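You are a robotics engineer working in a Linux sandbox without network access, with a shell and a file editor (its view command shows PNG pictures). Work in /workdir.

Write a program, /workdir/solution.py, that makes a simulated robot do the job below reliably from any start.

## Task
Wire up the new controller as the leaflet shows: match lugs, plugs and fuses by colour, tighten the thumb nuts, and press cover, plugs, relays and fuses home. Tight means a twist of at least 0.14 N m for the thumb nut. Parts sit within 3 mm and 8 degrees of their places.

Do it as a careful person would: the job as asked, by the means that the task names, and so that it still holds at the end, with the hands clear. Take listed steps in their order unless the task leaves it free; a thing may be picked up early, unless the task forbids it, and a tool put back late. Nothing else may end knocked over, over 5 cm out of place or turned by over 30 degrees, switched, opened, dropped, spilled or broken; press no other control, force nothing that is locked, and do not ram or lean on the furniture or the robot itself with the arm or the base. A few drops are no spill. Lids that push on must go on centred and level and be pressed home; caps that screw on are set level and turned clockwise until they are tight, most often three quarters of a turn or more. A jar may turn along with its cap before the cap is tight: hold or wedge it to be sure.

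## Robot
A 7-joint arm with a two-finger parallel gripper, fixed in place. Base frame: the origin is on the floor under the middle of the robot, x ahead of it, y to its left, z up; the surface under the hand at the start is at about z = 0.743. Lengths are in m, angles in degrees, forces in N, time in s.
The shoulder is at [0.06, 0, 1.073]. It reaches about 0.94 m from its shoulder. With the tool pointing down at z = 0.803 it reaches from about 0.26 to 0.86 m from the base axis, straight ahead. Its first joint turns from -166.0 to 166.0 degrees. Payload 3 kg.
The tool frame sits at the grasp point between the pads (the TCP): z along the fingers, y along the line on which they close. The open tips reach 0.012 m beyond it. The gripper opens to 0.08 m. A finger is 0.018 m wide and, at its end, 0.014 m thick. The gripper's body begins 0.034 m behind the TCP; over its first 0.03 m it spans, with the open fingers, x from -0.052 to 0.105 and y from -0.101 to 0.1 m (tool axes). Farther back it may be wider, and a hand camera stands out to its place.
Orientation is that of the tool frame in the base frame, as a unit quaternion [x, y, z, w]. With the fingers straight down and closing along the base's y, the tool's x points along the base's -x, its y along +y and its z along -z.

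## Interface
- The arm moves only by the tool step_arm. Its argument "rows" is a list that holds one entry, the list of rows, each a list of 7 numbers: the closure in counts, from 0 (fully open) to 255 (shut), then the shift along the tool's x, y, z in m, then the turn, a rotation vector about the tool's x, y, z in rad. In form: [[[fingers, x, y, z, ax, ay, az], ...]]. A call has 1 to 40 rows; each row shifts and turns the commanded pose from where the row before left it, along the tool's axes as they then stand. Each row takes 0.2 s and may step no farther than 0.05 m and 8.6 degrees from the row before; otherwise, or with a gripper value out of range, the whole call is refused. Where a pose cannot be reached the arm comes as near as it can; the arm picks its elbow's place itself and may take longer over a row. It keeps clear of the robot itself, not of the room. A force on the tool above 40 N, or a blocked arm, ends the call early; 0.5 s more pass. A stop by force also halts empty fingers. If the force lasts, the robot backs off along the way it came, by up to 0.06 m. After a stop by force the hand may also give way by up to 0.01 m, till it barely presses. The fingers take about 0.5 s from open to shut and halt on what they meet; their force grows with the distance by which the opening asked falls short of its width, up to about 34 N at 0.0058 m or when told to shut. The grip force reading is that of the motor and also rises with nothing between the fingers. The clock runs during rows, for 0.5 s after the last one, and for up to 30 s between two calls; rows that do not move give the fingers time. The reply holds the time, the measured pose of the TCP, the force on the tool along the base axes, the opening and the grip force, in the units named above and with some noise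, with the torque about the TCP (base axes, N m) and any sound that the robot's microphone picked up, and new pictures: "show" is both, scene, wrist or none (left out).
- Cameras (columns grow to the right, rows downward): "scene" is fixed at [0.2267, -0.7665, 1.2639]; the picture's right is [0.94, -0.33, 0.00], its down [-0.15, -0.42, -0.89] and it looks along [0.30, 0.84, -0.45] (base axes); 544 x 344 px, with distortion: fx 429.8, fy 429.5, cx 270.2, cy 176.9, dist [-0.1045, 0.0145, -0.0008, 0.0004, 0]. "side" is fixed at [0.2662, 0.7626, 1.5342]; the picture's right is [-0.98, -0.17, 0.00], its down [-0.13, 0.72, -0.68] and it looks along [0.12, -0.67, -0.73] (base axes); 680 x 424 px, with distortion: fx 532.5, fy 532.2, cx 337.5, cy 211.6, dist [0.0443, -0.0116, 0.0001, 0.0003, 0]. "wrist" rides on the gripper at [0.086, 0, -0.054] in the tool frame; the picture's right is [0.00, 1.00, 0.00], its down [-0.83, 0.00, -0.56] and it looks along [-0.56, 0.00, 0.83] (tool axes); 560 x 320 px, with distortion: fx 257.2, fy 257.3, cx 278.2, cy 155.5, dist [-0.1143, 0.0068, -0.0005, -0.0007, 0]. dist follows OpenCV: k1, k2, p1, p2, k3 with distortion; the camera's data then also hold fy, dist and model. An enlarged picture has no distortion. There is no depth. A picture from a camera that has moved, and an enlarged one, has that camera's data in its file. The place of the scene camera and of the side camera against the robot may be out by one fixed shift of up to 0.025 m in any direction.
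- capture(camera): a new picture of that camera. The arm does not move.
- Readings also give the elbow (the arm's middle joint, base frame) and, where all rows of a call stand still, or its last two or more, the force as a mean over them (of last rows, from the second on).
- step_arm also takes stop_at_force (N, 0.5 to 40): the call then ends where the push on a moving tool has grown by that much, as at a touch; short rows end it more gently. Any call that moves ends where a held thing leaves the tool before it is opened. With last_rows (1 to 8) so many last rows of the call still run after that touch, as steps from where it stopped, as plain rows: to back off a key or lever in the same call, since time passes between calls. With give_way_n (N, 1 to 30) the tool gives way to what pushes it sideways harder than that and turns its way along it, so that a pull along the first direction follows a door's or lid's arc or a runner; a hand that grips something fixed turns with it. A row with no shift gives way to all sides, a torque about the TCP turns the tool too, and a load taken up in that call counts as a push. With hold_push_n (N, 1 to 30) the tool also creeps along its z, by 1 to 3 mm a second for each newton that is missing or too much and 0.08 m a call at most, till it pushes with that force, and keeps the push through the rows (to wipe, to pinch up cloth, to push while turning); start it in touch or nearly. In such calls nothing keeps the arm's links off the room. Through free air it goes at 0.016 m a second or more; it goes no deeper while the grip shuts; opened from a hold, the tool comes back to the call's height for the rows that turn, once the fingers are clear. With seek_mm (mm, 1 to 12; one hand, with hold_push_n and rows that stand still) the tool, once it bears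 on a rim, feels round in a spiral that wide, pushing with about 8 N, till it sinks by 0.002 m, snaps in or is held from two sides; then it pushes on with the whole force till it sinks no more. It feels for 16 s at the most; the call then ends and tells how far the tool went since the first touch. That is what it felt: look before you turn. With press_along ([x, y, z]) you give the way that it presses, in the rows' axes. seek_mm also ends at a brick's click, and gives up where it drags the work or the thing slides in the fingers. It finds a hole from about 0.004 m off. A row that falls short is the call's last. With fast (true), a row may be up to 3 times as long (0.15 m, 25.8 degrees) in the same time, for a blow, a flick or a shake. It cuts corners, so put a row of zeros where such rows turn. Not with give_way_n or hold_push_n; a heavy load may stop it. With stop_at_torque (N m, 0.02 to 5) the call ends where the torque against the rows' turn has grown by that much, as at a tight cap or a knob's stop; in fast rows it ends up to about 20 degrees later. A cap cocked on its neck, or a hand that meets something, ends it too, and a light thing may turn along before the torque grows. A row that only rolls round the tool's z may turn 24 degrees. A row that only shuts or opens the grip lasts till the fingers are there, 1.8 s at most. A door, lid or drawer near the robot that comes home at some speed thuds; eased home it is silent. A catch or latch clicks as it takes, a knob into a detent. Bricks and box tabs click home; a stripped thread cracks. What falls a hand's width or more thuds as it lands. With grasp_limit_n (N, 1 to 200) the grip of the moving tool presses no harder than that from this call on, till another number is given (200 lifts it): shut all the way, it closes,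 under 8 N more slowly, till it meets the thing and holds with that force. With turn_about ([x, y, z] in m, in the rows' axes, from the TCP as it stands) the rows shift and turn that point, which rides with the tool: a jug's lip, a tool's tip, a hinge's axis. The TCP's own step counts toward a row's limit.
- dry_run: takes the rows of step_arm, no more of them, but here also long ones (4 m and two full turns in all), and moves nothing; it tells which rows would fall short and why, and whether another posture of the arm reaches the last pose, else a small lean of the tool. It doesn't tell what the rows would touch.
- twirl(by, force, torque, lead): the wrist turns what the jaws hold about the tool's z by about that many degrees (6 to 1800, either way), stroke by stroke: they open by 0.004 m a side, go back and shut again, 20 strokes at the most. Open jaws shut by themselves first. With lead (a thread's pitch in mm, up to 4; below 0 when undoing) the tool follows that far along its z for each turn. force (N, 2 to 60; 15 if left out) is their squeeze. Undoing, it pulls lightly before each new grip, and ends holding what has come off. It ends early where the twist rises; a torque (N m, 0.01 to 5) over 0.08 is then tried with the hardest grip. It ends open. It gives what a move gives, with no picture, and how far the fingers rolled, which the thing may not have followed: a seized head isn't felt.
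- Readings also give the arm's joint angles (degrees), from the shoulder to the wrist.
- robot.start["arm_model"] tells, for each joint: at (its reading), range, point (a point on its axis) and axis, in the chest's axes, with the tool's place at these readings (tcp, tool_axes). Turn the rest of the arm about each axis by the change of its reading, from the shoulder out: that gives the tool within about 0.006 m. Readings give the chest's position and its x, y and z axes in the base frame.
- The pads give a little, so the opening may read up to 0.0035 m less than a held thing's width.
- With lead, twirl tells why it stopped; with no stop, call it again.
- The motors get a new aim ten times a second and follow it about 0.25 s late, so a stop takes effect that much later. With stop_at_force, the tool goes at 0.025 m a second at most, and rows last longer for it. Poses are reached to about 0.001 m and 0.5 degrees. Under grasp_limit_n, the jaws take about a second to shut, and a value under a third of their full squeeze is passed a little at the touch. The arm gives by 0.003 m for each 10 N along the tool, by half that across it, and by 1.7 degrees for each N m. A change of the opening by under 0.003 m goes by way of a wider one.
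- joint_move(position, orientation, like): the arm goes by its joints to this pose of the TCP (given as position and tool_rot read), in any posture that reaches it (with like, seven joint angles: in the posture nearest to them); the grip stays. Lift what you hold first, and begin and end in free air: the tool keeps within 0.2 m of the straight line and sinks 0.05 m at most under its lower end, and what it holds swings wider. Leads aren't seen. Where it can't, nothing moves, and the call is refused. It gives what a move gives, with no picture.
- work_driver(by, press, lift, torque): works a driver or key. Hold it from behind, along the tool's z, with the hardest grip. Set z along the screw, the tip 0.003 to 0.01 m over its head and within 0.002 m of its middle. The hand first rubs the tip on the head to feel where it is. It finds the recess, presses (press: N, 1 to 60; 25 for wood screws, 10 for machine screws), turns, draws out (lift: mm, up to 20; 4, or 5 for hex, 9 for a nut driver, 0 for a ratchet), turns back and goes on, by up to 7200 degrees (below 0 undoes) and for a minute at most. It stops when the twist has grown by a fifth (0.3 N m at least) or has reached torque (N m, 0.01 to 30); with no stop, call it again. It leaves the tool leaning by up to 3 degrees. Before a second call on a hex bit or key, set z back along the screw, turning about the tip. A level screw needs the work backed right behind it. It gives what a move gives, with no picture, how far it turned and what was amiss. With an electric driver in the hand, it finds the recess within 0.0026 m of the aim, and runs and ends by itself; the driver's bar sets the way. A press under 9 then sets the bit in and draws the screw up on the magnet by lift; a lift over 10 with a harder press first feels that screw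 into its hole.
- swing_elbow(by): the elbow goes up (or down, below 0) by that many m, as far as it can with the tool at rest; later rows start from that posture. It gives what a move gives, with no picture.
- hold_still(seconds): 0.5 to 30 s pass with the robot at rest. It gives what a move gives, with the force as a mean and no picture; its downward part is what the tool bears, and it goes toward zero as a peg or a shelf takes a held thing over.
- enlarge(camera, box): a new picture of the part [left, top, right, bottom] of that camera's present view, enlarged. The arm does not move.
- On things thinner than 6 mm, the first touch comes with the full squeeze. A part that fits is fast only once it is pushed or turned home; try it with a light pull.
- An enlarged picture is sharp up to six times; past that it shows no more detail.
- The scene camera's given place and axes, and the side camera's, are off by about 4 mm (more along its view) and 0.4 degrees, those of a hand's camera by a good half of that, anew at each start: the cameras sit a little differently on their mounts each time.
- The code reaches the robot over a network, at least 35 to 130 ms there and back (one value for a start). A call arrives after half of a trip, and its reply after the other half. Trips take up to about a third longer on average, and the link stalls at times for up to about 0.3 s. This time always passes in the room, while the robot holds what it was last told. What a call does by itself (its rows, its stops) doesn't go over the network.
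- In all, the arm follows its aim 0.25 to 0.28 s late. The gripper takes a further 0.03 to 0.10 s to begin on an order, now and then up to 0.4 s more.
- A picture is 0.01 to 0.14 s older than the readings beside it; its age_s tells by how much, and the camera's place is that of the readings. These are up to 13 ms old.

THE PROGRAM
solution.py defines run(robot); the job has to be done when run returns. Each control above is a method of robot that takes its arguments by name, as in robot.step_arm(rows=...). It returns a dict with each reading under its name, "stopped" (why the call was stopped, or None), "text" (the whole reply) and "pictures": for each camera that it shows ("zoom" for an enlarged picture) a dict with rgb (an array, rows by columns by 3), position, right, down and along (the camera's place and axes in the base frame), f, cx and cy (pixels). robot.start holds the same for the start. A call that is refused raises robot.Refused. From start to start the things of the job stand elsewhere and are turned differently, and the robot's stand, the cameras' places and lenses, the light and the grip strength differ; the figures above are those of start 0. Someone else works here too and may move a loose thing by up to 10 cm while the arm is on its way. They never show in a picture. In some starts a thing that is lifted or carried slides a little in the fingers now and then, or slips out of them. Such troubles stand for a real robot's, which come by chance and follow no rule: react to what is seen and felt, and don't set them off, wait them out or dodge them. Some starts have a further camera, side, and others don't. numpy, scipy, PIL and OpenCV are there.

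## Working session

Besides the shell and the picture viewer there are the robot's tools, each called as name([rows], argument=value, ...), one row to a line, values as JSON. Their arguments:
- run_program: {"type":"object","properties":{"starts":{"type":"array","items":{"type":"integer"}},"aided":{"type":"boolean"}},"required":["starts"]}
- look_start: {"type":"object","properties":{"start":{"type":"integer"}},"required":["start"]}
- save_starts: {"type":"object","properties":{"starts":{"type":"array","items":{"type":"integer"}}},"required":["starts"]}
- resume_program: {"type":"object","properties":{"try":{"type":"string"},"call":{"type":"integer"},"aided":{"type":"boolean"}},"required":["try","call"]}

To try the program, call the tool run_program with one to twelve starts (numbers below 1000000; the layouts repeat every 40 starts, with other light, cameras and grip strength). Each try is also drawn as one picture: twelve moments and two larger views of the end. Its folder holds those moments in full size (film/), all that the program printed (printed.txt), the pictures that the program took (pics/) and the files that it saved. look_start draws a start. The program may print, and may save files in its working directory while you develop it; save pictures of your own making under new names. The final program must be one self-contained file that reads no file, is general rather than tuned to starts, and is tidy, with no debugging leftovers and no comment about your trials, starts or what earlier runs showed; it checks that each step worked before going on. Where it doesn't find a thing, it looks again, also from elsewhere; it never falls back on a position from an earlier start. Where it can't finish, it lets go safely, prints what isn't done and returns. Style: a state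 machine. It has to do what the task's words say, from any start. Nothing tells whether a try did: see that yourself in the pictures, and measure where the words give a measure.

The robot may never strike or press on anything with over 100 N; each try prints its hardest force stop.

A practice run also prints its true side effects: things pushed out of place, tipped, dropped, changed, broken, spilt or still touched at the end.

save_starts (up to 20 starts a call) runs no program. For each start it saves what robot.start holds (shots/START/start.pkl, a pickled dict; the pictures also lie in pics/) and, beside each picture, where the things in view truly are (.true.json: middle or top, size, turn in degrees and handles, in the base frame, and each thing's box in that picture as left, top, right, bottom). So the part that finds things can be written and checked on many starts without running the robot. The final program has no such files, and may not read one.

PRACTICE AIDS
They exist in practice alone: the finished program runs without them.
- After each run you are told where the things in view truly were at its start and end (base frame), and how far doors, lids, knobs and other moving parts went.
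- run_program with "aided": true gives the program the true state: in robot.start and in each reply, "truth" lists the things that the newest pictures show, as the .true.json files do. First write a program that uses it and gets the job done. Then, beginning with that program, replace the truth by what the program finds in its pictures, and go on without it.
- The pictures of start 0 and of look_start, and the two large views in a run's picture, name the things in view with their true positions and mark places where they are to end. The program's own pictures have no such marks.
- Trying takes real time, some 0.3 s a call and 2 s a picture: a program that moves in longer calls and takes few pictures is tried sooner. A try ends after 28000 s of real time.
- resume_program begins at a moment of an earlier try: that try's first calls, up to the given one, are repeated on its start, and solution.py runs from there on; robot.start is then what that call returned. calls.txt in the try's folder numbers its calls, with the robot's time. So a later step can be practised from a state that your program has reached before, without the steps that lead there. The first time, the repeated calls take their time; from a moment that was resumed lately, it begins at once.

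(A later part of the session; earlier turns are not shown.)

```bash
cd /workdir && cat src/50_kinds.py
```

```text
# --------------------------------------------------------------------------- the parts and how each goes in

CLEARING = (120, 190)


def best_fit(fits):
    return max(fits, key=lambda found: found[1])


def upright(pose):
    """The pose of a part that looks the same from below, with its upper side up."""
    return pose if pose[2, 2] >= 0 else pose @ turn(X, 180)


class Part:
    """A loose part, what is known of it, and its seat."""

    faces = []
    tumbles = is_keyed = False
    symmetries = [np.eye(4)]
    lookalikes = [np.eye(4)]
    tumbled_lookalikes = []
    nests = []
    stances = []
    most_roll = 0.0
    most_lean = 12.0
    slack = (3, 3, 0.7, 4, 4, 8)
    field = 100.0
    survey_lean = -3.0
    carrying_height = 75.0
    way_in = (0, 0, 14)

    LEAST_QUALITY = 0.5

    def __init__(self, name, colour, seat, relies_on=()):
        self.name, self.colour, self.seat, self.relies_on = name, colour, seat, relies_on
        self.done = self.was_put_in = self.is_kinked = False
        self.last_seen = self.lost_at = self.coil = None
        self.failed_grips = []
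        self.setbacks = self.times_moved = self.times_in_the_way = 0

    def middle(self, pose):
        return apply(pose, (self.shape.corners.min(axis=0) + self.shape.corners.max(axis=0)) / 2)

    # ---- finding it

    def likely_spots(self):
        return ([] if self.last_seen is None else [self.last_seen[:2]]) + self.haunts

    def can_be_at(self, points):
        return True

    def identify(self, arm, terrain, rough, wide):
        """The part's pose from closer looks at a sighting, or None if it is something else, and the views taken."""
        if not self.tumbles:
            if not arm.is_at(wide.hand):
                arm.travel(wide.hand)
            view = arm.look(rough[:3, 3], 1.3 * self.field)
            pose, quality = best_fit(fit(self.shape, rough @ twin, [view], self.slack, FAR_REACHES) for twin in self.lookalikes)
            quality *= colour_share(self, view, pose) > 0.2
            if quality < 0.25 or (quality > 0.68 and not self.setbacks) or not self.tumbled_lookalikes:
                return pose if quality > self.LEAST_QUALITY else None, [view]
        views, found = [], [(rough, 0.0)]
        for view in self.views_from_around(arm, terrain, apply(rough, self.blob.corners.mean(axis=0))):
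            views.append(view)
            if len(views) > 1:
                found.append(self.any_pose_in(views, found[-1][0] if found[-1][1] > self.LEAST_QUALITY else rough))
                if found[-1][1] < 0.38 or (found[-1][1] > 0.7 and not self.is_keyed):
                    break
        return next((pose for pose, quality in found[::-1] if quality > self.LEAST_QUALITY), None), views

    def views_from_around(self, arm, terrain, point):
        for roll in (-60, 50, 160):
            with contextlib.suppress(Setback):
                hands = [arm.outlook(point, arm.bearing(point) + roll, lean, 155) for lean in (-5, 8, 20)]
                arm.travel(next((hand for hand in hands if terrain.in_sight(point, (hand @ CAMERA)[:3, 3])), hands[-1]))
                yield arm.look(point, 150)

    def any_pose_in(self, views, rough):
        """The pose and its quality from views from several sides, however the part may lie."""
        centre = shift(self.blob.corners.mean(axis=0))
        poses = np.vstack([scattered([rough @ centre], 2500, spread) for spread in ((4, 4, 6, 120, 120, 120), (6, 6, 5, 10, 10, 60))])
        outlines = climb(self, views, poses @ inverse(centre), (2.5, 2.5, 2.5, 10, 10, 10), 4.0, 10)
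        if outlines[0][1] < 0.3:
            return rough, 0.0
        poses = scattered([pose @ twin for pose, _ in [*outlines, (rough, 0)] for twin in self.tumbled_lookalikes],
                          600 // len(self.tumbled_lookalikes), (3, 3, 3, 10, 10, 14))
        found = climb(self, views, poses, (1.5, 1.5, 1.5, 5, 5, 5), 2.5, 20, by_edges=True)

        def merit(pose):
            return 1.5 * lettering_score(self.faces, pose, views) - self.is_sunk(pose)

        twins = sorted((found[0][0] @ twin for twin in self.tumbled_lookalikes), key=merit, reverse=True)[:12]
        best = max((fit(self.shape, twin, views, LOOSE_SLACK) for twin in twins), key=lambda f: f[1] + merit(f[0]))
        closer, _ = climb(self, views, scattered([best[0]], 6, (1, 1, 1, 2, 2, 2)), (1, 1, 1, 3, 3, 3), 1.2, 6, by_edges=True)[0]
        pose, quality = best_fit([best, *(fit(self.shape, guess, views, LOOSE_SLACK) for guess in (best[0], closer))])
        return pose, 0.0 if self.is_sunk(pose) else min(quality, 0.25 + silhouette_scores(self, views, pose[None], 1.5)[0])

    def is_sunk(self, pose):
        """Whether the pose is impossible because it lies in the bench or in something fixed."""
        middle = apply(pose, self.blob.corners.mean(axis=0, keepdims=True))
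        return apply(pose, self.shape.corners)[:, 2].min() < TABLE - 4 or min(BOARD.depth(middle), TRAY.depth(middle)) < 0

    def lies_under(self, other, pose, wide):
        return False

    # ---- moving it

    def stopovers(self, planner, pose, aside):
        """Goals on the free bench, the cheaper the more easily the part can go on to its seat from there.

        The part may be set down a little tilted, so that it tips into its stance.
        """
        goals = []
        for spot in planner.terrain.free_spots(CLEARING, 2, 38, 3):
            for stance, yaw in itertools.product(self.stances, range(0, 360, 30)):
                place = shift(spot) @ turn(Z, yaw)
                onward = planner.to_seat(planner.grips(place @ self.shape.resting(stance)))
                cost = planner.DETOUR + (0.4 * onward[0].cost if onward else 15 - 8 * stance[2, 2]) + CHANCE.uniform(0, 0.5)
                goals += [Goal(cost + 0.3 * norm(tilt), place @ self.shape.resting(turn(tilt, 1) @ stance), None, False)
                          for tilt in (0 * X, 15 * X, -15 * X, 15 * Y, -15 * Y)]
        return goals

    def refuge(self, terrain, pose):
        """Where to put the part back if, taken from this pose, it does not go in."""
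        spots = terrain.free_spots(CLEARING, 1, 38, 3) if self.tumbles else []
        return shift(spots[0]) @ self.shape.resting(pose) if spots else pose

    def depth_below_top(self, grip):
        """How far below the part's highest point the fingertips get."""
        return max(0.0, apply(grip.hand @ grip.held, self.shape.corners)[:, 2].max() - grip.hand[2, 3] + 15)

    def pose_in_hand(self, arm, held):
        """Where the part now sits between the fingers; it may have slid."""
        pads, expected = arm.pose @ shift(0, 0, 6), arm.pose @ held
        view = arm.look(self.middle(expected), self.field)
        across = unit(np.cross(Y, apply(inverse(pads), view.eye) - apply(inverse(pads), self.middle(expected))))
        slid = likeliest(self.shape, [pads @ shift(by * across) @ turn(Y, pitch) @ inverse(pads) @ expected
                                      for by in np.linspace(-10, 10, 41) for pitch in range(-44, 45, 2)], view)
        (pose, quality), (other, other_quality) = (fit(self.shape, guess, [view], (1, 0.3, 1, 1.5, 3, 1), pivot=pads)
                                                   for guess in (expected, slid))
        return inverse(arm.pose) @ (other if other_quality > max(quality + 0.08, self.LEAST_QUALITY) else pose)

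    # ---- putting it in

    def entry(self, pose):
        """The pose just before the part goes in."""
        return shift(self.way_in) @ pose

    def still_to_go(self, pose):
        return float((pose - self.seat)[:3, 3] @ unit(self.way_in))

    def is_engaged(self, pose):
        """Whether the part is some way into its seat."""
        aside = norm(np.cross((pose - self.seat)[:3, 3], unit(self.way_in)))
        return aside < 2.5 and self.still_to_go(pose) < norm(self.way_in) - 1

    def install(self, arm, held):
        """Presses the part into its seat until it snaps."""
        arm.settle(self.entry(self.seat) @ inverse(held))
        snapped = any(arm.seek(-unit(self.way_in), force) for force in (25, 30))
        if not snapped and self.still_to_go(arm.pose @ held) > 2.5:
            raise Setback("it does not go in")
        arm.let_go(6)

    def look_at_seat(self, arm, yaw=0):
        """The part's pose if it is seen at its seat, else None, and the view."""
        point = self.middle(self.seat)
        arm.travel(arm.outlook(point, yaw, -10, 150))
        view = arm.look(point, self.field)
        poses = [shift(short * unit(self.way_in)) @ self.seat for short in np.arange(-2, 12, 0.5)]
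        pose, quality = fit(self.shape, likeliest(self.shape, poses, view), [view],
                            (*(0.3 + np.abs(unit(self.way_in))), 1, 1, 1), (1.0, 0.7, 0.5, 0.45))
        return pose if quality > 0.45 else None, view

    def is_home(self, pose):
        return self.still_to_go(pose) < 2.2 and gap(pose, self.seat)[1] < 5


class Wired(Part):
    """A part on one of the controller's wires."""

    reach = 190.0

    def likely_spots(self):
        return ([] if self.last_seen is None else [(0.6 * self.last_seen + 0.4 * OUTLET)[:2]]) + self.haunts

    def can_be_at(self, points):
        return (points[..., 0] > -12) & (np.linalg.norm(points - OUTLET, axis=-1) < 320)

    def identify(self, arm, terrain, rough, wide):
        pose, views = super().identify(arm, terrain, rough, wide)
        if pose is None or not self.can_be_at(pose[:3, 3]):
            return None, views
        self.coil = wrap(180 - heading(pose[:3, 0]))
        return upright(pose), views

    def stopovers(self, planner, pose, aside):
        """Goals a little way towards the seat or, for a part that is in the way, at its place in the fan of wires."""
        here = pose[:3, 3]
        onward = (100, self.seat[1, 3], here[2]) - here
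        near = OUTLET + apply(turn(Z, self.fan_angle), self.reach * X) if aside else here + unit(onward) * min(norm(onward), 70)
        wanted = self.coil + aside * wrap(self.fan_angle - 180)
        goals = []
        for spot in planner.terrain.free_spots(near, 4, 26, 6):
            if norm(spot - OUTLET) < max(self.reach + 15, norm(here - OUTLET)):
                for stance, most in itertools.product(self.stances, (0, 45, 90, 150, 220)):
                    turned = np.clip(wanted, -most, most)
                    goals.append(Goal(planner.DETOUR + 0.03 * norm(spot - near) + 0.02 * abs(wanted - turned),
                                      shift(spot) @ turn(Z, heading(pose[:3, 0]) + turned) @ stance, turned, False))
        return goals


class Lug(Wired):
    shape, blob, thickness = LUG, Shape([box(26, 10, 10)], spacing=3), 11.0
    rests = [shift(0, 0, 5.5)]
    stances = rests + [shift(0, 0, 7.5) @ turn(X, roll) for roll in (-80, 80)]
    lookalikes = [np.eye(4), turn(Z, 180)]
    tumbled_lookalikes = [turn(Z, yaw) @ turn(X, roll) for yaw in (0, 180) for roll in range(0, 180, 30)]
    haunts = [(150, 150), (260, 130)]
    holds = [Hold((24, 11.2, 8), -Y, (-10, 0, 10), [(-8.8, 0, 5.2)]),
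             Hold((24, 11.2, 8), Y, (-10, 0, 10), [(-8.8, 0, 5.2)], cost=1.5),
             *both_ways((24, 11.2, 8), Y, range(-40, 41, 20), [(x, 0, 4) for x in (-12, 0, 12)], final=False),
             *both_ways((24, 8, 10.8), Z, (0, 180), [(0, 0, 0)], cost=3, final=False),
             *both_ways(((21, 33), 15.2, 3.5), Y, [0], [(27, 0, 4.5)], cost=2, final=False)]
    field = 125.0
    carrying_height = 46.0
    way_in = (-0.5, 0, 12)

    def __init__(self, colour):
        self.stud = shift(0, STUDS[colour], RING_SEAT + 0.9)
        self.fan_angle, self.reach = 95 - 0.4 * STUDS[colour], 170.0 if colour == "black" else 210.0
        self.wire = np.empty((0, 3))
        super().__init__(f"{colour} lug", colour, self.on_stud())

    def on_stud(self, yaw=0.0, rise=0.0, roll=0.0):
        return lifted(self.stud, rise) @ turn(Z, 180 + yaw) @ turn(X, roll) @ shift(-RING)

    def identify(self, arm, terrain, rough, wide):
        pose, views = super().identify(arm, terrain, rough, wide)
        if pose is not None:
            self.wire, coil = follow_wire(wide, self.colour, pose)
            self.is_kinked = abs(coil) > 250 or (LUG.depth(apply(inverse(pose), self.wire[5:])) < 3).any()
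            self.coil = self.coil if self.is_kinked else coil
        return pose, views

    def lies_under(self, other, pose, wide):
        """Whether another lug, or its wire, lies across this one."""
        if not isinstance(other, Lug) or other.stud[1, 3] < self.stud[1, 3]:
            return False
        line = np.vstack([apply(pose, np.linspace(RING, -13 * X, 10)), self.wire])
        line = np.linspace(line[:-1], line[1:], 4, endpoint=False)
        covered = wide.sample(wide.project(line), colour_map(wide, other.colour)) > 0.6
        return (covered & (np.linalg.norm(line - OUTLET, axis=2) > 80) & (line[..., 0] > 50)).sum() >= 3

    def is_engaged(self, pose):
        return False

    def install(self, arm, held):
        """Lowers the ring over the stud."""
        self.coil, self.wire, self.is_kinked = 0.0, np.empty((0, 3)), False
        arm.settle(self.entry(self.seat) @ inverse(held))
        for _ in range(2):
            arm.seek(-Z, 5)
            if apply(arm.pose @ held, RING)[2] < RING_SEAT + 5:
                return arm.let_go(8)
        raise Setback("the ring does not go over the stud")

    def view_of_stud(self, arm, yaw):
        point = apply(self.stud, (20, 0, 4))
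        arm.travel(arm.outlook(point, yaw, 12, 160), height=70)
        return arm.look(point, 145)

    def look_at_seat(self, arm, yaw=0):
        view = self.view_of_stud(arm, yaw)
        return self.pose_near_stud(view), view

    def pose_near_stud(self, view):
        """The lug's pose if the view shows it loosely on its stud or beside that."""
        guesses = [likeliest(LUG, [self.on_stud(*way) for way in grid(range(-50, 51), range(0, 11, 2), [roll])], view)
                   for roll in range(-45, 46, 15)]
        found = best_fit(fit(LUG, guess, [view], (1, 1, 1.5, 8, 8, 3), pivot=self.stud) for guess in guesses)
        if found[1] < 0.6:
            shifts = np.array([shift(step) for step in grid(range(-20, 31), range(-22, 23), [0])])
            guesses = [likeliest(LUG, shifts @ self.on_stud(yaw, 2), view) for yaw in range(-40, 41, 5)]
            found = best_fit([found, *(fit(LUG, guess, [view], (2, 2, 1, 8, 8, 4)) for guess in guesses)])
        return found[0] if found[1] > 0.45 else None

    def is_home(self, pose):
        ring = apply(pose, RING)
        return norm((ring - self.stud[:3, 3])[:2]) < 2.8 and ring[2] < STUD_TOP + 1

    def turned(self, arm):
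        """By how much the lug is turned under its nut, or None if it is not seen there."""
        screens = [(NUT, lifted(self.stud, 1))]
        for yaw in (0, 70):
            view = self.view_of_stud(arm, yaw)
            guess = likeliest(SHANK, [self.on_stud(angle) for angle in range(-45, 46)], view, screens)
            pose, quality = fit(SHANK, guess, [view], (0.7, 0.7, 0.3, 1, 1, 2), (1.4, 1.0, 0.7, 0.5, 0.45), self.stud, screens)
            if quality > 0.45 and self.is_home(pose):
                return heading(-pose[:3, 0])
        return None

    def straighten(self, arm, turned):
        """Dips an edge of the shut fingertips beside the sleeve and rakes the sleeve into line."""
        side, y = np.sign(turned), self.stud[1, 3]
        edge = np.array([8.8 * side, 0, 12.2])
        hand = hand_pose((41.5, y + 40 * np.sin(np.radians(turned)) + 10 * side, 19), 90, -25 * side) @ shift(-edge)
        arm.travel(lifted(hand, 14), height=75, opening=1)
        arm.touch(hand, 6)
        for _ in range(4):
            beyond = side * (apply(arm.pose, edge)[1] - y) - 7.1
            if beyond < 0.6 or arm.touch(shift(0, -side * (beyond + 0.3), 0) @ arm.aim, 25):
                break
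        arm.move(shift(0, 2 * side, 0) @ arm.pose, shift(0, 2 * side, 30) @ arm.pose, step=10)


class Plug(Wired):
    shape, thickness = PLUG, 20.0
    blob = Shape([Solid(np.vstack([box(22, 20, 12).corners, box((9, 21), 15, 8).corners]))], spacing=4)
    rests = stances = [shift(0, 0, 6.4)]
    lookalikes = tumbled_lookalikes = [np.eye(4), shift(10, 0, 0) @ turn(Z, 180)]
    haunts = [(160, -200)]
    holds = [Hold((20, 20, 11), -Y, (-15, 0, 15), [(-1, 0, 4.5)]),
             Hold((20, 20, 11), Y, (-15, 0, 15), [(-1, 0, 4.5)], cost=1.5),
             *both_ways((20, 20, 11), Y, range(-40, 41, 20), [(x, 0, 4) for x in (-10, 0, 10)], final=False)]
    most_lean = 17.0
    way_in = (13, 0, 0)

    def __init__(self, colour):
        super().__init__(f"{colour} plug", colour, shift(68.7, PLUG_SOCKETS[colour], 15.4) @ turn(Z, 180))
        self.fan_angle = -183 - 0.5 * PLUG_SOCKETS[colour]
        self.survey_lean = 26.0 if colour == "white" else 10.0


class Nut(Part):
    shape, blob, thickness = NUT, Shape([Solid(np.vstack([circle(10.5, z, 12) for z in (6, 19.7)]))], spacing=5), 21.0
    rests = [np.eye(4), shift(0, 0, 10.3) @ turn(Y, 90)]
    stances = [turn(Y, angle) for angle in (0, 90, -90)]
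    symmetries = [turn(Z, angle) for angle in range(0, 360, 15)]
    tumbled_lookalikes = [np.eye(4), shift(0, 0, 25.7) @ turn(X, 180)]
    haunts = [(-30, 200), (-30, -50)]
    holds = [Hold((14, 20.6, (6, 19.7)), Y, [0], [(0, 0, 21.2)]),
             Hold((14, 20.6, (6, 19.7)), Y, range(0, 360, 10), [(0, 0, 13)], final=False),
             Hold((12, 12, (0, 20)), Z, [-90], [(0, 0, 10)], cost=1, final=False)]
    slack = (3, 3, 1, 0.5, 0.5, 0.01)
    field = 80.0
    way_in = (0, 0, 10)

    SNUG, TIGHT = 0.1, 0.22
    CLEAR, LIGHT_HOLD = 27.5, 18.5

    def __init__(self, lug, relies_on):
        super().__init__(f"thumb nut on the {lug.colour} stud", "black", lifted(lug.stud, 0.9), relies_on)
        self.lug = lug
        self.is_tight = False

    def hand(self, yaw):
        """Where the hand turns the nut, with the fingertips above the towers."""
        return hand_pose((*self.seat[:2, 3], 45.2 if abs(self.seat[1, 3]) > 80 else 43.8), yaw)

    def install(self, arm, held):
        """Screws the nut down, and straightens the lug under it."""
        self.is_tight = False
        if not self.is_engaged(arm.pose @ held):
            self.start_thread(arm, held)
        self.run_down(arm)
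        for _ in range(4):
            self.tighten(arm)
            turned = self.lug.turned(arm)
            if turned is None:
                raise Setback("the lug is not seen lying flat under it")
            if abs(turned) < 4.5:
                self.is_tight = True
                return
            self.lug.straighten(arm, turned)
            arm.travel(lifted(self.hand(0), 12), height=58, opening=self.CLEAR)
        raise Setback("the lug under it stays askew")

    def start_thread(self, arm, held):
        """Sets the nut on the stud and turns it until it holds against a light pull."""
        def spun(hand, by):
            return [self.seat @ turn(Z, angle) @ inverse(self.seat) @ hand for angle in np.linspace(0, by, 2 + int(abs(by) / 8))[1:]]

        hand = self.entry(self.seat) @ inverse(held)
        hand = spun(hand, arm.bearing(self.seat[:3, 3]) + 175 - arm.attitude(hand)[1])[-1]
        for attempt in range(3):
            arm.travel(lifted(hand, 4), height=0)
            arm.settle(hand)
            arm.touch(lifted(hand, -7), 6)
            if attempt or (arm.pose @ held)[2, 3] > STUD_TOP - 0.5:
                arm.seek(-Z, 5)
            arm.follow(*spun(arm.aim, -270), hold_push_n=4)
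            if arm.touch(lifted(arm.pose, 5), 9, step=1):
                return arm.move(lifted(arm.aim, -1))
        raise Setback("its thread does not catch")

    def run_down(self, arm):
        """Spins the nut in long, light strokes until it is snug."""
        ahead = arm.bearing(self.seat[:3, 3])
        arm.stay(opening=self.CLEAR)
        arm.settle(self.hand(arm.attitude(arm.pose)[1]))
        for _ in range(12):
            if arm.roll_to(ahead + 185):
                arm.settle(self.hand(arm.attitude(arm.pose)[1]))
            arm.stay(opening=self.LIGHT_HOLD)
            if arm.width < self.LIGHT_HOLD + 0.6:
                raise Setback("the fingers do not find it on the stud")
            snug = arm.roll_to(ahead - 100, stop_at_torque=self.SNUG)
            arm.stay(opening=self.CLEAR)
            if snug:
                return

    def tighten(self, arm):
        """Turns slowly with the hardest grip, until the twist is reached twice running."""
        for _ in range(6):
            arm.roll_to(arm.bearing(self.seat[:3, 3]) + 60)
            arm.settle(self.hand(arm.attitude(arm.pose)[1]))
            arm.stay(opening=0)
            tight = all("torque" in str(arm.follow(arm.aim @ turn(Z, by), sweep=3, stop_at_torque=self.TIGHT))
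                        for by in (120, 15))
            arm.stay(opening=self.CLEAR)
            if tight:
                return arm.move(lifted(arm.aim, 20), step=10)
        raise Setback("it does not get tight")

    def is_home(self, pose):
        return self.is_tight and super().is_home(pose)


class Cover(Part):
    shape, blob, thickness = COVER, Shape([box(242, 44, (-3, 0))], spacing=8), 44.0
    rests = [shift(0, 0, 24)]
    symmetries = [np.eye(4), turn(Z, 180)]
    haunts = [(210, 360)]
    holds = [Hold(((x - 15, x + 15), 44, (-17, 0)), Y, (-20, -10, 0, 10, 20), [(x, 0, -3)], cost=abs(x) / 10) for x in (-25, 0, 25)]
    most_lean = 22.0
    slack = (4, 4, 1, 1, 1, 3)
    field = 330.0
    carrying_height = 95.0
    way_in = (0, 0, 12)

    def __init__(self):
        super().__init__("cover", "yellow", shift(0, 0, 45.6) @ turn(Z, 90))


class Relay(Part):
    shape, faces, blob, thickness = RELAY, RELAY_FACES, Shape([box(29, 29, 28.5)], spacing=6), 29.0
    tumbles = is_keyed = True
    rests = [shift(0, 0, z) for z in (14.5, 25, 30)]
    nests = [shift(nest) @ shift(0, 0, 14.5) for nest in RELAY_NESTS]
    stances = [np.eye(4)] + [turn(axis, angle) for axis in (X, Y) for angle in (-90, 90)]
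    tumbled_lookalikes = [turn(v, 1) for v in Rotation.create_group("O").as_rotvec(degrees=True)]
    haunts = [(0, 290)]
    holds = [hold for axis in (X, Y) for hold in both_ways((30.4, 28.2, 28), axis, range(0, 360, 5), [(0, 0, 2)])]
    most_roll, most_lean = 8.0, 53.0
    carrying_height = 100.0

    def __init__(self, number):
        super().__init__(f"relay {number + 1}", "black", shift(RELAY_SOCKETS[number]) @ shift(0, 0, 14.8))


class Fuse(Part):
    shape, faces, blob, thickness = FUSE, FUSE_FACES, Shape([box(29, 8, 22)], spacing=4), 13.0
    tumbles = True
    rests = [shift(0, 0, 27), shift(0, 0, 4.5) @ turn(X, 90), shift(0, 0, 14) @ turn(X, 45), shift(0, 0, 14) @ turn(Y, 90)]
    nests = [shift(nest) @ shift(0, 0, 12) for nest in FUSE_NESTS]
    stances = [turn(X, 90), turn(Y, 90), turn(X, 180)]
    symmetries = [np.eye(4), turn(Z, 180)]
    tumbled_lookalikes = [np.eye(4), turn(X, 180)]
    haunts = [(0, 190)]
    holds = [*both_ways((29, 8, 22), X, range(0, 360, 5), [(0, 0, 1), (0, 0, 6)]),
             *both_ways((29, 8.4, 22), Y, range(0, 360, 10), [(0, 0, 5)]),
             *both_ways((24, 2.5, (-23, 11)), Z, range(0, 360, 15), [(0, 0, -6)], cost=2, final=False)]
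    most_roll, most_lean = 8.0, 53.0
    carrying_height = 100.0

    def __init__(self, colour):
        super().__init__(f"{colour} fuse", colour, shift(FUSE_HOLDERS[colour]) @ shift(0, 0, 11.5) @ turn(Z, 90))
```

```bash
cd /workdir && cat src/45_plan.py
```

```text
# --------------------------------------------------------------------------- choosing a grip

# hand: the hand's pose; held: where the part will sit in the hand; doubt: by how much more its width may be off.
Grip = collections.namedtuple("Grip", "cost hand held width doubt opening final")
# turned: by how much the hand should turn on the way so that a wire uncoils, or None.
Goal = collections.namedtuple("Goal", "cost pose turned is_seat")
Route = collections.namedtuple("Route", "cost grip goal")


def lean_of(hands):
    return np.degrees(np.arccos(np.clip(-hands[..., 2, 2], -1, 1)))


class Hold:
    """The grips on one portion of a part that close along one axis: at some angles about it, with the pads at some points.

    A hold that is not final serves only to bring the part to a place where it is easier to take.
    """

    def __init__(self, portion, axis, angles, pads, cost=0.0, final=True):
        self.points = grid(*[np.linspace(*span(extent), 9) for extent in portion])
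        extent = np.ptp(self.points, axis=0)
        self.width = float(extent @ np.abs(axis))
        self.area = extent.prod() / self.width
        ways = [apply(turn(axis, angle), Y if axis[2] else -Z) for angle in angles]
        self.hands = np.array([frame(pad, np.cross(axis, way), way) @ shift(0, 0, -3) for way in ways for pad in pads])
        self.cost, self.final = cost, final


def both_ways(portion, axis, *details, **options):
    return [Hold(portion, side * axis, *details, **options) for side in (-1, 1)]


class Planner:
    """Finds a grip that is clear of everything and within reach, where the part lies and where it is to go."""

    LEAST_PAD_AREA = 28.0
    DETOUR = 8.0
    DRAG = 32.0

    def __init__(self, arm, terrain, part):
        self.arm, self.terrain, self.part = arm, terrain, part
        self.near, self.wide = terrain.relief(1), terrain.relief(3)
        self.known = {}

    def best_route(self, pose, aside):
        """Straight to the part's seat if that goes well; else, or if it is only in the way, to a stopover.

        Where room is short the fingers may close askew and, as a last resort, feel their way down among loose things.
        """
        routes, stopovers = [], None
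        level, sloping = [(None, 0)], [(roll, 0) for roll in (0, -14, 14)]
        skewed = list(itertools.product((None, -14, 14), (-45, -30, -15, 15, 30, 45)))
        for slants, bold in ((level, False), (sloping, False), (skewed, False), (sloping + skewed, True)):
            if bold:
                if routes or not self.part.setbacks:
                    break
                self.near = cv2.dilate(self.terrain.fixed, disc(3))
            grips = self.grips(pose, slants)
            if not aside:
                routes += self.to_seat(grips, self.part.coil)
            if grips and not any(route.cost < 4 + self.DETOUR for route in routes):
                stopovers = stopovers or self.part.stopovers(self, pose, aside)
                routes += self.route(grips, stopovers, 53)
            if any(route.cost < 12 + self.DETOUR for route in routes):
                break
        return min(routes, key=lambda route: route.cost, default=None)

    def to_seat(self, grips, turned=None):
        return self.route([grip for grip in grips if grip.final], [Goal(0.0, self.part.seat, turned, True)], self.part.most_lean)

    def strain(self, hand):
        """A cost that grows as the hand's pose brings a joint near its limit; infinite if it is out of reach."""
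        key = tuple(np.rint(hand[:3] * (20, 20, 20, 0.1)).ravel())
            margin = min(self.arm.margin(hand), self.arm.margin(lifted(hand, 50)) + 2)
            self.known[key] = max(0.0, 20 - margin) / 8 if margin > 3 else np.inf

    def grips(self, pose, slants=((None, 0),)):
        """All ways to take the part at this pose. A slant is the closing line's slope (None: about level) and its skew."""
        return [grip for twin, hold, slant in itertools.product(self.part.symmetries, self.part.holds, slants)
                for grip in self.grips_of_hold(pose @ twin, hold, *slant)]

    def grips_of_hold(self, pose, hold, roll, skew):
        across = (pose @ hold.hands[0])[:3, 1]
        slope = 90 - angle_between(across, Z)
        askew = slope - (np.clip(slope, -self.part.most_roll, self.part.most_roll) if roll is None else roll)
        aligned = placed(turn(Z, skew) @ turn(unit(np.cross(across, Z)), -askew) @ pose, pose[:3, 3])
        hands = aligned @ hold.hands
        hands = hands[lean_of(hands) < 53]
        if abs(askew) > 36 or not len(hands):
            return []
        body = apply(pose, hold.points)
        spanned, off_centre = np.full(len(hands), max(hold.width, np.ptp(body @ hands[0, :3, 1]))), np.zeros(len(hands))
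        if skew:
            local = (np.vstack([body[::4], apply(pose, self.part.shape.points[::3])]) - hands[:, None, :3, 3]) @ hands[:, :3, :3]
            between = (np.abs(local[..., 0]) < 10.3) & (local[..., 2] < 13)
            left, right = (np.max(side * local[..., 1], axis=1, where=between, initial=0) for side in (-1, 1))
            spanned, off_centre = left + right, (right - left) / 2
        hands[:, :3, 3] += off_centre[:, None] * hands[:, :3, 1]
        hands[:, 2, 3] += np.maximum(0, self.terrain.intrusion(self.near, hands, spanned + 3) + 0.9)
        crowding = np.clip(self.terrain.intrusion(self.wide, hands, spanned + 9), 0, 10)
        slack = 4 + sum(2.5 * (self.terrain.intrusion(self.near, hands, spanned + more) < 0) for more in (8, 12))
        local = (body - hands[:, None, :3, 3]) @ hands[:, :3, :3]
        area = hold.area * (ramp(np.abs(local[..., 0]), 10.3, 7.3) * ramp(np.abs(local[..., 2] - 3), 10.2, 8.2)).mean(axis=1)
        cost = hold.cost + 250 / (area + 1) + 0.3 * crowding + 0.15 * abs(askew) + 0.1 * abs(skew) + 0.03 * lean_of(hands)
        for failed in self.part.failed_grips:
            cost += 4 * (np.abs(hands - failed)[:, :3] * (3, 3, 3, 0.15) < 1).all(axis=(1, 2))
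        return [Grip(cost[i], hands[i], shift(0, off_centre[i], 0) @ inverse(hands[i]) @ aligned, hold.width,
                     0.3 * np.hypot(askew, skew), spanned[i] + slack[i], hold.final and not skew)
                for i in np.flatnonzero(area > self.LEAST_PAD_AREA)]

    def route(self, grips, goals, most_lean):
        """The best pair of grip and goal, as a list of one route or none."""
        options = []
        holds = np.array([inverse(grip.held) for grip in grips]).reshape(-1, 4, 4)
        openings = np.array([grip.width + 4 for grip in grips])
        for goal in goals:
            hands = goal.pose @ holds
            index = np.flatnonzero((lean_of(hands) < most_lean) & (np.abs(hands[:, 2, 1]) < 0.2))
            index = index[self.terrain.intrusion(self.terrain.fixed, hands[index], openings[index]) < (-0.5 if goal.is_seat else 2.5)]
            crowding = np.clip(self.terrain.intrusion(self.wide, hands[index], openings[index]) + 2, 0, 12)
            for i, cost in zip(index, goal.cost + 0.3 * crowding + 2 * lean_of(hands[index]) / most_lean):
                if goal.turned is not None:
                    cost += 14 * (abs(self.arm.attitude(hands[i])[1] - self.arm.attitude(grips[i].hand)[1] - goal.turned) > 150)
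                options.append(Route(grips[i].cost + cost, grips[i], goal))
        best = Route(np.inf, None, None)
        for cost, grip, goal in sorted(options, key=lambda route: route.cost):
            if cost >= best.cost:
                break
            cost += self.strain(grip.hand) + self.strain(goal.pose @ inverse(grip.held))
            if cost < best.cost:
                best = Route(cost, grip, goal)
        return [best] if best.grip else []

    def way_out(self, pose):
        """The level direction in which the part is most easily drawn towards open ground."""
        terrain, room = self.terrain, self.terrain.room(6)

        def hindrance(way):
            swept = apply(pose, self.part.shape.points[::4]) + np.linspace(4 * way, self.DRAG * way, 8)[:, None]
            blocked = terrain.read(terrain.fixed, swept) > swept[..., 2] + 1.5
            return 1000 * blocked.mean() - min(40, terrain.read(room, swept[-1].mean(axis=0))) + CHANCE.uniform(0, 5)

        return min(circle(1, 0, 16), key=hindrance)

    def touch_point(self, pose, way):
        """The hand's pose with the shut fingertips on top of the part, from which they can draw it that way, or None."""
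        corners = apply(pose, self.part.blob.corners)
        top = np.r_[corners[:, :2].mean(axis=0), corners[:, 2].max()]
        offsets = sorted(grid(range(-9, 10, 3), range(-9, 10, 3), [12.2]), key=lambda offset: norm(offset + 3 * way))
        hands = np.array([hand_pose(top + offset, yaw) for offset in offsets for yaw in range(0, 360, 15)])
        relief = cv2.dilate(self.terrain.fixed, disc(7))
        for by in np.linspace(0, self.DRAG, 5):
            hands = hands[self.terrain.intrusion(relief, shift(by * way) @ hands, 1) < -0.5]
        return next((hand for hand in hands if self.strain(hand) < 1.5), None)
```

```bash
cd /workdir && cat src/15_model.py src/16_parts.py src/20_view.py src/42_terrain.py
```

```text
# --------------------------------------------------------------------------- the board and the hand

SURFACE_HEIGHT = 743.0
TABLE = -3.0
BENCH_FRONT = -125.0
BENCH_BACK = 349.0
BENCH_SEAM = 370.0
STUDS = {"black": -84.0, "blue": -42.0, "green": 0.0, "yellow": 42.0, "red": 84.0}
PLUG_SOCKETS = {"white": -148.0, "orange": -186.0, "purple": -224.0}
RELAY_SOCKETS = [(-40.0, -158.0, 22.0), (-40.0, -215.0, 22.0)]
FUSE_HOLDERS = {"green": (10.0, -270.0, 18.0), "orange": (-40.0, -270.0, 18.0)}
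RELAY_NESTS = [(-5.0, 263.0, 13.0), (-5.0, 320.0, 13.0)]
FUSE_NESTS = [(-5.0, 170.0, 13.0), (-5.0, 212.0, 13.0)]
OUTLET = np.array([178.0, -20.0, 3.0])
STUD_TOP = 27.0
RING_SEAT = 17.3

BOARD = Shape(
    [box(35.8, 15.9, (8, 30), at=(0, y, 0)) for y in (-113, 113)]
    + [box((39.1, 57), 22.9, (6.7, 24), at=(0, y, 0)) for y in PLUG_SOCKETS.values()]
    + [box(34, 32, (-22, 0), at=p) for p in RELAY_SOCKETS]
    + [box(13.7, 31.7, (-18, 0), at=p) for p in FUSE_HOLDERS.values()]
    + [box(50, 244, (0, 8), traced=False), box((16, 40), 208, (0, 12.5), traced=False),
       box((-74, -56), (-131, 82), (0, 19), traced=False),
       box((178, 350), (-63, 23), (0, 40), traced=False)]
    + [box(50, 2.2, (8, 24), at=(0, y, 0), traced=False) for y in (-63, -21, 21, 63)]
    + [box((-58, -14), 12, (10, 22), at=(0, y, 0), traced=False) for y in STUDS.values()]
    + [cylinder(8, (8, RING_SEAT), at=(0, y, 0), traced=False) for y in STUDS.values()]
    + [cylinder(2.5, (8, STUD_TOP), at=(0, y, 0), traced=False) for y in STUDS.values()]
    + [box((24, 39), 8, (0, 19), at=(0, y, 0), traced=False) for y in PLUG_SOCKETS.values()]
    + [box((39, 56), 22, (0, 6.7), at=(0, y, 0), traced=False) for y in PLUG_SOCKETS.values()],
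    [rectangle(18, 27.9, 12.65) + (29, y, 0) for c, y in STUDS.items() if c != "yellow"]
    + [rectangle(24, 40, 0.1) + (x, y, 0) for x, y, _ in FUSE_HOLDERS.values()],
    spacing=2.0)

PLATE = Shape([box((-80, 355), (-300, 135), (TABLE, 0), traced=False), box((40, 355), (135, 250), (TABLE, 0), traced=False)])
LEAFLET = Shape([box((362 + 0.6 * z, 520), 450, (0, z), traced=False) for z in range(12, 260, 12)])
TRAY = Shape([box((-30, 20), (150, 344), (TABLE, -1), traced=False)]
             + [box(32, 14, (-14, 0), at=p, traced=False) for p in FUSE_NESTS]
             + [box(32, 30, (-14, 0), at=p, traced=False) for p in RELAY_NESTS])

# Coloured spots by which the board is first made out: colour, x, y, weight.
LANDMARKS = (
    [("blue", x + dx, y + dy, 1) for x, y, _ in RELAY_SOCKETS for dx in (-8, 8) for dy in (-8, 8)]
    + [("yellow", x, y, 1) for x in (-15, 15) for y in (-113, -63, -21, 21, 63, 113)]
    + [(c, x, y, 1) for c, y in STUDS.items() if c != "black" for x in (-28, 29)]
    + [(c, x, y, 1) for c, y in PLUG_SOCKETS.items() if c != "white" for x in (44, 52)]
    + [("grey", x, y, 1) for x in (-105, 85) for y in (-240, -160, -80, 0)])

DOWN = turn(Y, 180)
CAMERA = shift(85.55, 0, -54.1) @ turn(Y, -34.23) @ turn(Z, 90)


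def finger_shape(side):
    def section(z, half_width, inner, outer):
        return [(x, side * y, z) for x in (-half_width, half_width) for y in (inner, outer)]

    return Shape([Solid(section(12.2, 8.8, 0, 13.5) + section(-6.3, 8.8, 0, 14.5)),
                  Solid(section(-6.3, 8.8, 7, 14.5) + section(-36, 10.5, 12, 26.5), traced=False)])


FINGERS = {side: finger_shape(side) for side in (-1, 1)}


def fingers_at(pose, opening):
    return [(shape, pose @ shift(0, side * opening / 2, 0)) for side, shape in FINGERS.items()]


def grid(xs, ys, zs):
    return np.array(list(itertools.product(xs, ys, zs)), float)


# Points on the underside of the hand, and for each the finger (-1, 1) or the body (0) that it belongs to.
FINGER_POINTS = np.vstack([grid(np.linspace(-8.8, 8.8, 5), np.linspace(0, 13.5, 4), [12.2])] + [
    grid((-half, 0, half), (inner, (inner + outer) / 2, outer), [z])
    for z, half, inner, outer in ((3, 8.8, 0, 14), (-6, 8.8, 0, 14.5), (-16, 9.4, 9, 18.5), (-26, 10, 10, 22.5))])
BODY_POINTS = np.vstack(
    [grid(xs, np.linspace(-101, 101, 23), [z]) for xs, z in (((-18, 0, 18), -35), ((-25, 25), -68), ((-32, 32), -100))]
    + [grid([x], np.linspace(-24, 24, 5), [z]) for x, z in ((-35, -34), (-52.5, -45.6), (-48, -75))]
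    + [grid([x], (-14, 0, 14), [z]) for x, z in ((105, -60), (94, -46), (78, -48), (60, -72))])
HAND_POINTS = np.vstack([FINGER_POINTS, FINGER_POINTS * (1, -1, 1), BODY_POINTS])
HAND_SIDES = np.repeat([1, -1, 0], [len(FINGER_POINTS), len(FINGER_POINTS), len(BODY_POINTS)])
# --------------------------------------------------------------------------- the shapes of the loose parts

def strain_relief(x):
    return Solid(apply(shift(x, 0, 0) @ turn(Y, -90), np.vstack([circle(3.6, 0, 8), circle(2.5, 6, 8)])), traced=False)


# Lug: origin in the middle of the sleeve, x towards the ring.
RING = np.array([27.0, 0.0, 0.0])
SHANK = Shape([box(25.8, 11.3, 10.8, bevel=1.9), box((13, 21), 7.8, 2), strain_relief(-13)], spacing=0.9)
LUG = Shape([*SHANK.solids, cylinder(7.6, (-0.3, 1.0), at=RING)], [circle(3.45, 1.0) + RING], spacing=0.9)

# Plug: origin in the middle of the body, x towards the nose.
PLUG = Shape([box(22, 20, 12.6, bevel=1.0), box((9, 21), 15.3, 8.3, bevel=1.0), strain_relief(-11)], spacing=0.9)

# Thumb nut: origin in the middle of its foot.
NUT = Shape([Solid(np.vstack([circle(9.4, 6.2), circle(10.3, 7.1), circle(10.3, 19.1), circle(9.4, 20)])),
             cylinder(7.0, (0, 6.7))], spacing=0.9)

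# Cover: origin in the middle of its top, x along it.
COVER = Shape([box(242, 44, (-2.5, 0), bevel=0.8), box(202, 42, (-17, -2.5), traced=False)]
              + [box(16, 36, (-17, -2.5), at=(x, 0, 0), traced=False) for x in (-113, 113)]
              + [box(5, 22, (-24, -17), at=(x, 0, 0), traced=False) for x in (-113, 113)], spacing=2.5)

# Relay: origin in the middle of the case, pins down, x towards the pin that stands crosswise.
RELAY = Shape([box(30.4, 28.2, (-11.6, 14.6), bevel=0.5), box(30.2, 28.0, (-14.2, -11.6)),
               box(0.8, 6.3, (-24.8, -14), at=(8.6, 0, 0))]
              + [box(6.3, 0.8, (-24.8, -14), at=p) for p in ((-8.6, 0, 0), (0, 8.6, 0), (0, -8.6, 0))])
RELAY_FACES = [Face(14.6 * Z, X, (28, 28), [(7.5, 12.2, 10, 0.5), (1.2, 5, 10, 0.25), (-5.3, -1.2, 9, 0.2), (-12.4, -6.9, 7, 0.55)]),
               Face(-14.2 * Z, X, (28, 28))] + [Face(middle, Z, (28, 28), [(6, 10.2, 9.5, 0.2), (-6.4, 0.9, 8.6, 0.45)])
                                                for middle in (15.2 * X, -15.2 * X, 14.1 * Y, -14.1 * Y)]

# Fuse: origin in the middle of the body, blades down, x along its width.
FUSE = Shape([box(28.8, 7.9, (-11, 9.3), bevel=0.8), box(29.4, 8.7, (9.3, 11), bevel=0.5)]
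             + [box(8, 0.8, (-23, -11), at=(x, 0, 0)) for x in (-8, 8)], spacing=0.9)
FUSE_FACES = [Face(11 * Z, Y, (28, 8), [(-3, 3, 4.7, 0.55)]), Face(-11 * Z, Y, (28, 8))]
# --------------------------------------------------------------------------- pictures

class Mount:
    """How a camera really sits, compared with the place that the robot gives for it."""

    def __init__(self):
        self.error = np.eye(4)
        self.scale = 1.0
        self.to_work = np.eye(4)
        self.cast = np.ones(3, np.float32)


class View:
    """A picture without distortion, with its camera."""

    def __init__(self, picture, mount, screens=()):
        self.f = float(picture["f"])
        self.centre = np.array([picture["cx"], picture["cy"]], float)
        rgb = np.ascontiguousarray(picture["rgb"])
        if picture.get("dist") is not None:
            wanted = np.array([[self.f, 0, self.centre[0]], [0, self.f, self.centre[1]], [0, 0, 1]])
            given = wanted.copy()
            given[1, 1] = picture.get("fy", self.f)
            rgb = cv2.undistort(rgb, given, np.asarray(picture["dist"], float), None, wanted)
        self.rgb = rgb.astype(np.float32)
        self.size = np.array(rgb.shape[1::-1])
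        self.given = frame(1000 * np.asarray(picture["position"]), picture["right"], picture["along"])
        self.mount = mount
        self.screens = list(screens)
        self.hand = None
        self.maps = {}

    @property
    def pose(self):
        return self.mount.to_work @ self.given @ self.mount.error

    @property
    def eye(self):
        return self.pose[:3, 3]

    def project(self, points):
        local = apply(inverse(self.pose), points)
        return self.f * self.mount.scale * local[..., :2] / np.maximum(local[..., 2:], 1.0) + self.centre

    def shows(self, points, margin=0):
        pixels = self.project(points)
        return ((pixels >= margin) & (pixels <= self.size - 1 - margin)).all(axis=-1)

    def rays(self, pixels):
        flat = (np.asarray(pixels, float) - self.centre) / (self.f * self.mount.scale)
        return unit(np.concatenate([flat, np.ones_like(flat[..., :1])], axis=-1) @ self.pose[:3, :3].T)

    def at_height(self, pixels, z):
        rays = self.rays(pixels)
        return self.eye + rays * (z - self.eye[2]) / rays[..., 2:]

    def pixels_per_mm(self, point):
        return self.f / norm(self.eye - point)

    def sample(self, pixels, image=None):
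        pixels = np.asarray(pixels, np.float32)
        return cv2.remap(self.rgb if image is None else image, pixels[..., 0], pixels[..., 1],
                         cv2.INTER_LINEAR, borderMode=cv2.BORDER_REPLICATE)


class EdgeMatch:
    """The picture's edges that lie nearest to those of a shape, within a reach in pixels."""

    def __init__(self, view, shape, pose, reach, screens=()):
        self.view = view
        facing = shape.facing(view, pose)
        self.index, self.most = shape.visible(view, pose, screens, facing), len(facing)
        self.points = shape.points[self.index]
        pixels = view.project(apply(pose, self.points))
        along = unit(view.project(apply(pose, self.points + 0.1 * shape.tangents[self.index])) - pixels)
        self.normals = along[:, ::-1] * (1, -1)
        self.found, self.weight = pixels, np.zeros(len(pixels))
        if not len(pixels):
            return
        step = max(0.5, reach / 16)
        offsets = np.arange(-reach - 3 * step, reach + 3.5 * step, step)
        line = pixels[:, None] + offsets[:, None] * self.normals[:, None]
        profile = np.sqrt(np.mean([view.sample(line + s * along[:, None]) for s in (-2, -1, 0, 1, 2)], axis=0) + 8)
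        slope = np.linalg.norm(profile[:, 4:] + profile[:, 3:-1] - profile[:, 1:-3] - profile[:, :-4], axis=2)
        offsets = offsets[3:-3]
        left, middle, right = slope[:, :-2], slope[:, 1:-1], slope[:, 2:]
        score = np.sqrt(middle) * (middle >= left) * (middle > right) * np.exp(-0.8 * (offsets / reach) ** 2)
        best = (np.arange(len(pixels)), score.argmax(axis=1))
        bend = np.maximum(2 * middle[best] - left[best] - right[best], 1e-6)
        offset = offsets[best[1]] + step * np.clip(0.5 * (right[best] - left[best]) / bend, -0.5, 0.5)
        self.found = pixels + offset[:, None] * self.normals
        self.weight = np.clip((middle[best] - 0.5) / 2.0, 0, 1) * (score[best] > 0)

    def errors(self, pose):
        return ((self.view.project(apply(pose, self.points)) - self.found) * self.normals).sum(axis=1)


def robust_step(errors, count, weight, spread, prior=None):
    """Least squares with outliers over `count` small changes. prior(change) gives further, plain errors."""
    def linear(function):
        base = function(np.zeros(count))
        return base, np.column_stack([(function(0.01 * e) - base) / 0.01 for e in np.eye(count)])

    base, slope = linear(errors)
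    held, held_slope = linear(prior or (lambda change: 0.01 * change))
    change = np.zeros(count)
    for width in (4, 2.5, 1.5, 1, 1):
        w = weight / (1 + ((base + slope @ change) / (width * spread)) ** 2) ** 2 / (4 * spread ** 2)
        change = -np.linalg.solve((slope.T * w) @ slope + held_slope.T @ held_slope + 1e-6 * np.eye(count),
                                  (slope.T * w) @ base + held_slope.T @ held)
    return change


def agreement(matches, pose, within, least=0.0):
    """The share of the visible edge points at which the pictures have an edge within so many millimetres.

    It is lower if less than the share `least` of the shape is in sight.
    """
    good = [(np.abs(m.errors(pose)) < max(1.0, within * m.view.pixels_per_mm(pose[:3, 3]))) & (m.weight > 0.15)
            for m in matches]
    return sum(g.sum() for g in good) / max(sum(map(len, good)), least * sum(m.most for m in matches), 30)


FAR_REACHES = (3.0, 2.0, 1.4, 0.9, 0.6)
LOOSE_SLACK = (2, 2, 2, 5, 5, 5)


def fit(shape, guess, views, slack, reaches=(2.0, 1.4, 0.9, 0.6, 0.45), pivot=None, screens=()):
    """Moves the shape from the guess until its edges lie on those of the views. Gives pose and agreement.

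    slack: how far the guess may be off, along and about the axes of the pivot, or those of the board.
    """
    pivot = shift(guess[:3, 3]) if pivot is None else pivot
    offset, matches = np.zeros(6), []

    def moved(change):
        return pivot @ twist(offset + change) @ inverse(pivot) @ guess

    for reach in reaches:
        pose = moved(0)
        pixels = [max(2.0, reach * view.pixels_per_mm(pose[:3, 3])) for view in views]
        matches = [EdgeMatch(view, shape, pose, r, screens) for view, r in zip(views, pixels)]
        offset = offset + robust_step(lambda c: np.concatenate([m.errors(moved(c)) for m in matches]), 6,
                                      np.concatenate([m.weight for m in matches]), max(pixels) / 4,
                                      lambda c: (offset + c) / slack)
    return moved(0), agreement(matches, moved(0), 0.25, 0.55)


def likeliest(shape, poses, view, screens=()):
    """Of some poses close to each other, the one in which most of the shape's edges meet an edge of the view."""
    poses = np.asarray(poses)
    index = shape.visible(view, poses[len(poses) // 2], screens)
    if len(index) < 10:
        return poses[len(poses) // 2]
    pixels, ahead = (view.project(points @ poses[:, :3, :3].transpose(0, 2, 1) + poses[:, None, :3, 3])
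                     for points in (shape.points[index], shape.points[index] + 0.1 * shape.tangents[index]))
    normals = unit(ahead - pixels)[..., ::-1] * (1, -1)
    image = np.sqrt(cv2.GaussianBlur(view.rgb, (0, 0), 1.0) + 8)
    inner, outer = (view.sample(pixels + side * normals, image) for side in (-1.5, 1.5))
    return poses[np.minimum(np.linalg.norm(inner - outer, axis=2), 2.0).mean(axis=1).argmax()]


def slides(view, reach):
    """Shifts across the view, by up to `reach` either way."""
    steps = np.linspace(-reach, reach, 31)
    return np.array([shift(view.pose[:3, :3] @ step) for step in grid(steps, steps, [0])])
# --------------------------------------------------------------------------- what stands on the bench

def disc(diameter):
    return cv2.getStructuringElement(cv2.MORPH_ELLIPSE, (diameter, diameter))


class Terrain:
    """Heights over the bench on a millimetre grid: the bare ground, what is fixed, and loose things as last seen."""

    CORNER = np.array([-260, -520])
    SIZE = np.array([780, 1200])

    def __init__(self):
        self.ground = np.full(self.SIZE[::-1], TABLE, np.float32)
        self.stamp(self.ground, PLATE)
        self.loose = self.ground.copy()
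        self.seen = np.zeros(self.ground.shape, bool)
        self.x, self.y = np.meshgrid(*[c + np.arange(n, dtype=np.float32) for c, n in zip(self.CORNER, self.SIZE)])
        self.fixed = self.built_on = self.open = None
        self.furnish([], None)

    def cells(self, points):
        return np.clip(np.rint(np.asarray(points)[..., :2] - self.CORNER), 0, self.SIZE - 1).astype(np.int32)

    def read(self, layer, points):
        cells = self.cells(points)
        return layer[cells[..., 1], cells[..., 0]]

    def stamp(self, layer, shape, pose=np.eye(4)):
        for solid in shape.solids:
            corners = apply(pose, solid.corners)
            inside = cv2.fillConvexPoly(np.zeros(layer.shape, np.uint8), cv2.convexHull(self.cells(corners)), 1) > 0
            layer[inside] = np.maximum(layer[inside], corners[:, 2].max())

    def furnish(self, installed, lost_at):
        """Notes what is fixed. Loose parts are expected on top of that only around a point where one was lost."""
        self.fixed, taken = self.ground.copy(), self.ground.copy()
        for part in installed:
            self.stamp(taken, part.shape, part.seat)
        self.stamp(self.fixed, BOARD)
        self.stamp(self.fixed, LEAFLET)
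        self.fixed = np.maximum(self.fixed, taken)
        self.built_on = self.fixed > self.ground
        self.stamp(self.fixed, TRAY)
        self.open = ~self.built_on & (self.x > BENCH_FRONT - 8) & (self.x < BENCH_BACK)
        if lost_at is not None:
            self.open |= (np.hypot(self.x - lost_at[0], self.y - lost_at[1]) < 70) & (taken == self.ground)

    def is_open(self, points):
        """Whether a loose part can lie there."""
        return self.read(self.open, points)

    def floor(self, point):
        return self.read(self.fixed if self.read(self.built_on, point) else self.ground, point)

    def in_sight(self, point, eye):
        """Whether nothing fixed stands between the eye and the near side of a thing at the point."""
        line = np.linspace(point + 12 * unit((eye - point) * (1, 1, 0)), eye, 80)
        return (self.read(self.fixed, line) < np.maximum(line[:, 2], 15)).all()

    def heights_in(self, view, shape, pose):
        """The heights of the loose things in one view, told by their width; infinite where it shows nothing."""
        def pixels(above):
            return view.project(np.dstack([self.x, self.y, self.fixed + above]))

        others = np.ones(view.rgb.shape[:2], np.uint8)
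        for solid in shape.solids if shape else []:
            cv2.fillConvexPoly(others, cv2.convexHull(np.rint(view.project(apply(pose, solid.corners))).astype(np.int32)), 0)
        for solid in BOARD.solids:
            if view.shows(solid.corners, -200).all():
                cv2.fillConvexPoly(others, cv2.convexHull(np.rint(view.project(solid.corners)).astype(np.int32)), 0)
        others = cv2.erode(others, disc(2 * int(1 + 1.5 * view.f / view.eye[2]) + 1))
        black = body_map(view, "black", lettered=True) * others
        coloured = np.max([colour_map(view, colour) for colour in HUES], axis=0) * others
        bench, seam = self.x > BENCH_FRONT, np.abs(self.y - BENCH_SEAM) < 9
        height = np.zeros(self.ground.shape, np.float32)
        for tall, black_width, coloured_width in ((4.6, 3, 3), (11, 8, 7), (21, 15, 27), (30, 25, 60)):
            low, high = pixels(0.3 * tall), pixels(0.85 * tall)
            for image, width, where in ((black, black_width, bench & (~seam | (tall > 20))), (coloured, coloured_width, True)):
                mask = (np.minimum(view.sample(low, image), view.sample(high, image)) > 0.58) & where
                height[cv2.morphologyEx(mask.astype(np.uint8), cv2.MORPH_OPEN, disc(width)) > 0] = tall
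        height[(height > 10) & (self.fixed > 10)] = 29
        height[self.built_on] = 0
        flat = pixels(0)
        shown = ((flat >= 0) & (flat < np.minimum(view.size, view.centre + (9 * view.f, 0.22 * view.f)))).all(axis=2)
        return np.where(shown, height, np.inf)

    def survey(self, views, shape=None, pose=None):
        """Notes the loose things that the views show, all but the given one."""
        height = np.min([self.heights_in(view, shape, pose) for view in views], axis=0)
        shown = np.isfinite(height)
        self.loose[shown] = np.where(height > 0, self.fixed + height, self.ground)[shown]
        self.seen |= shown

    def relief(self, margin):
        """All heights, each spread sideways by the margin."""
        return cv2.dilate(np.maximum(self.fixed, self.loose), disc(2 * margin + 1))

    def intrusion(self, relief, hands, openings):
        """How far each of the hand's poses would have to rise to be clear of the relief."""
        points = HAND_POINTS @ hands[:, :3, :3].transpose(0, 2, 1) + hands[:, None, :3, 3]
        points += HAND_SIDES[:, None] * (np.reshape(openings, (-1, 1)) / 2 * hands[:, :3, 1])[:, None]
        return (self.read(relief, points) - points[..., 2]).max(axis=1)

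    def room(self, passable):
        """For each place, the distance to the bench's edge or to the nearest thing higher than `passable`."""
        free = (self.relief(0) < self.ground + passable) & (self.x > BENCH_FRONT)
        return cv2.distanceTransform(free.astype(np.uint8), cv2.DIST_L2, 5)

    def free_spots(self, near, count, least_room, passable):
        """Places on level ground close to a point, with nothing higher than `passable` around them."""
        brush = disc(2 * least_room - 15)
        usable = (cv2.dilate(self.ground, brush) == cv2.erode(self.ground, brush)) & (cv2.erode(self.seen.astype(np.uint8), brush) > 0)
        usable &= (self.x > BENCH_FRONT + 45) & (self.x < 300) & (self.y > -290) & (self.y < BENCH_SEAM - 40)
        room = self.room(passable)
        merit = 1000 + np.minimum(room, 2 * least_room) - 0.4 * np.hypot(self.x - near[0], self.y - near[1])
        merit = np.where(usable & (room > least_room), merit, 0).astype(np.float32)
        spots = []
        while len(spots) < count and merit.max() > 0:
            row, column = np.unravel_index(merit.argmax(), merit.shape)
            spots.append(np.array([self.x[row, column], self.y[row, column], self.ground[row, column]], float))
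            cv2.circle(merit, (int(column), int(row)), 50, 0.0, -1)
        return spots
```

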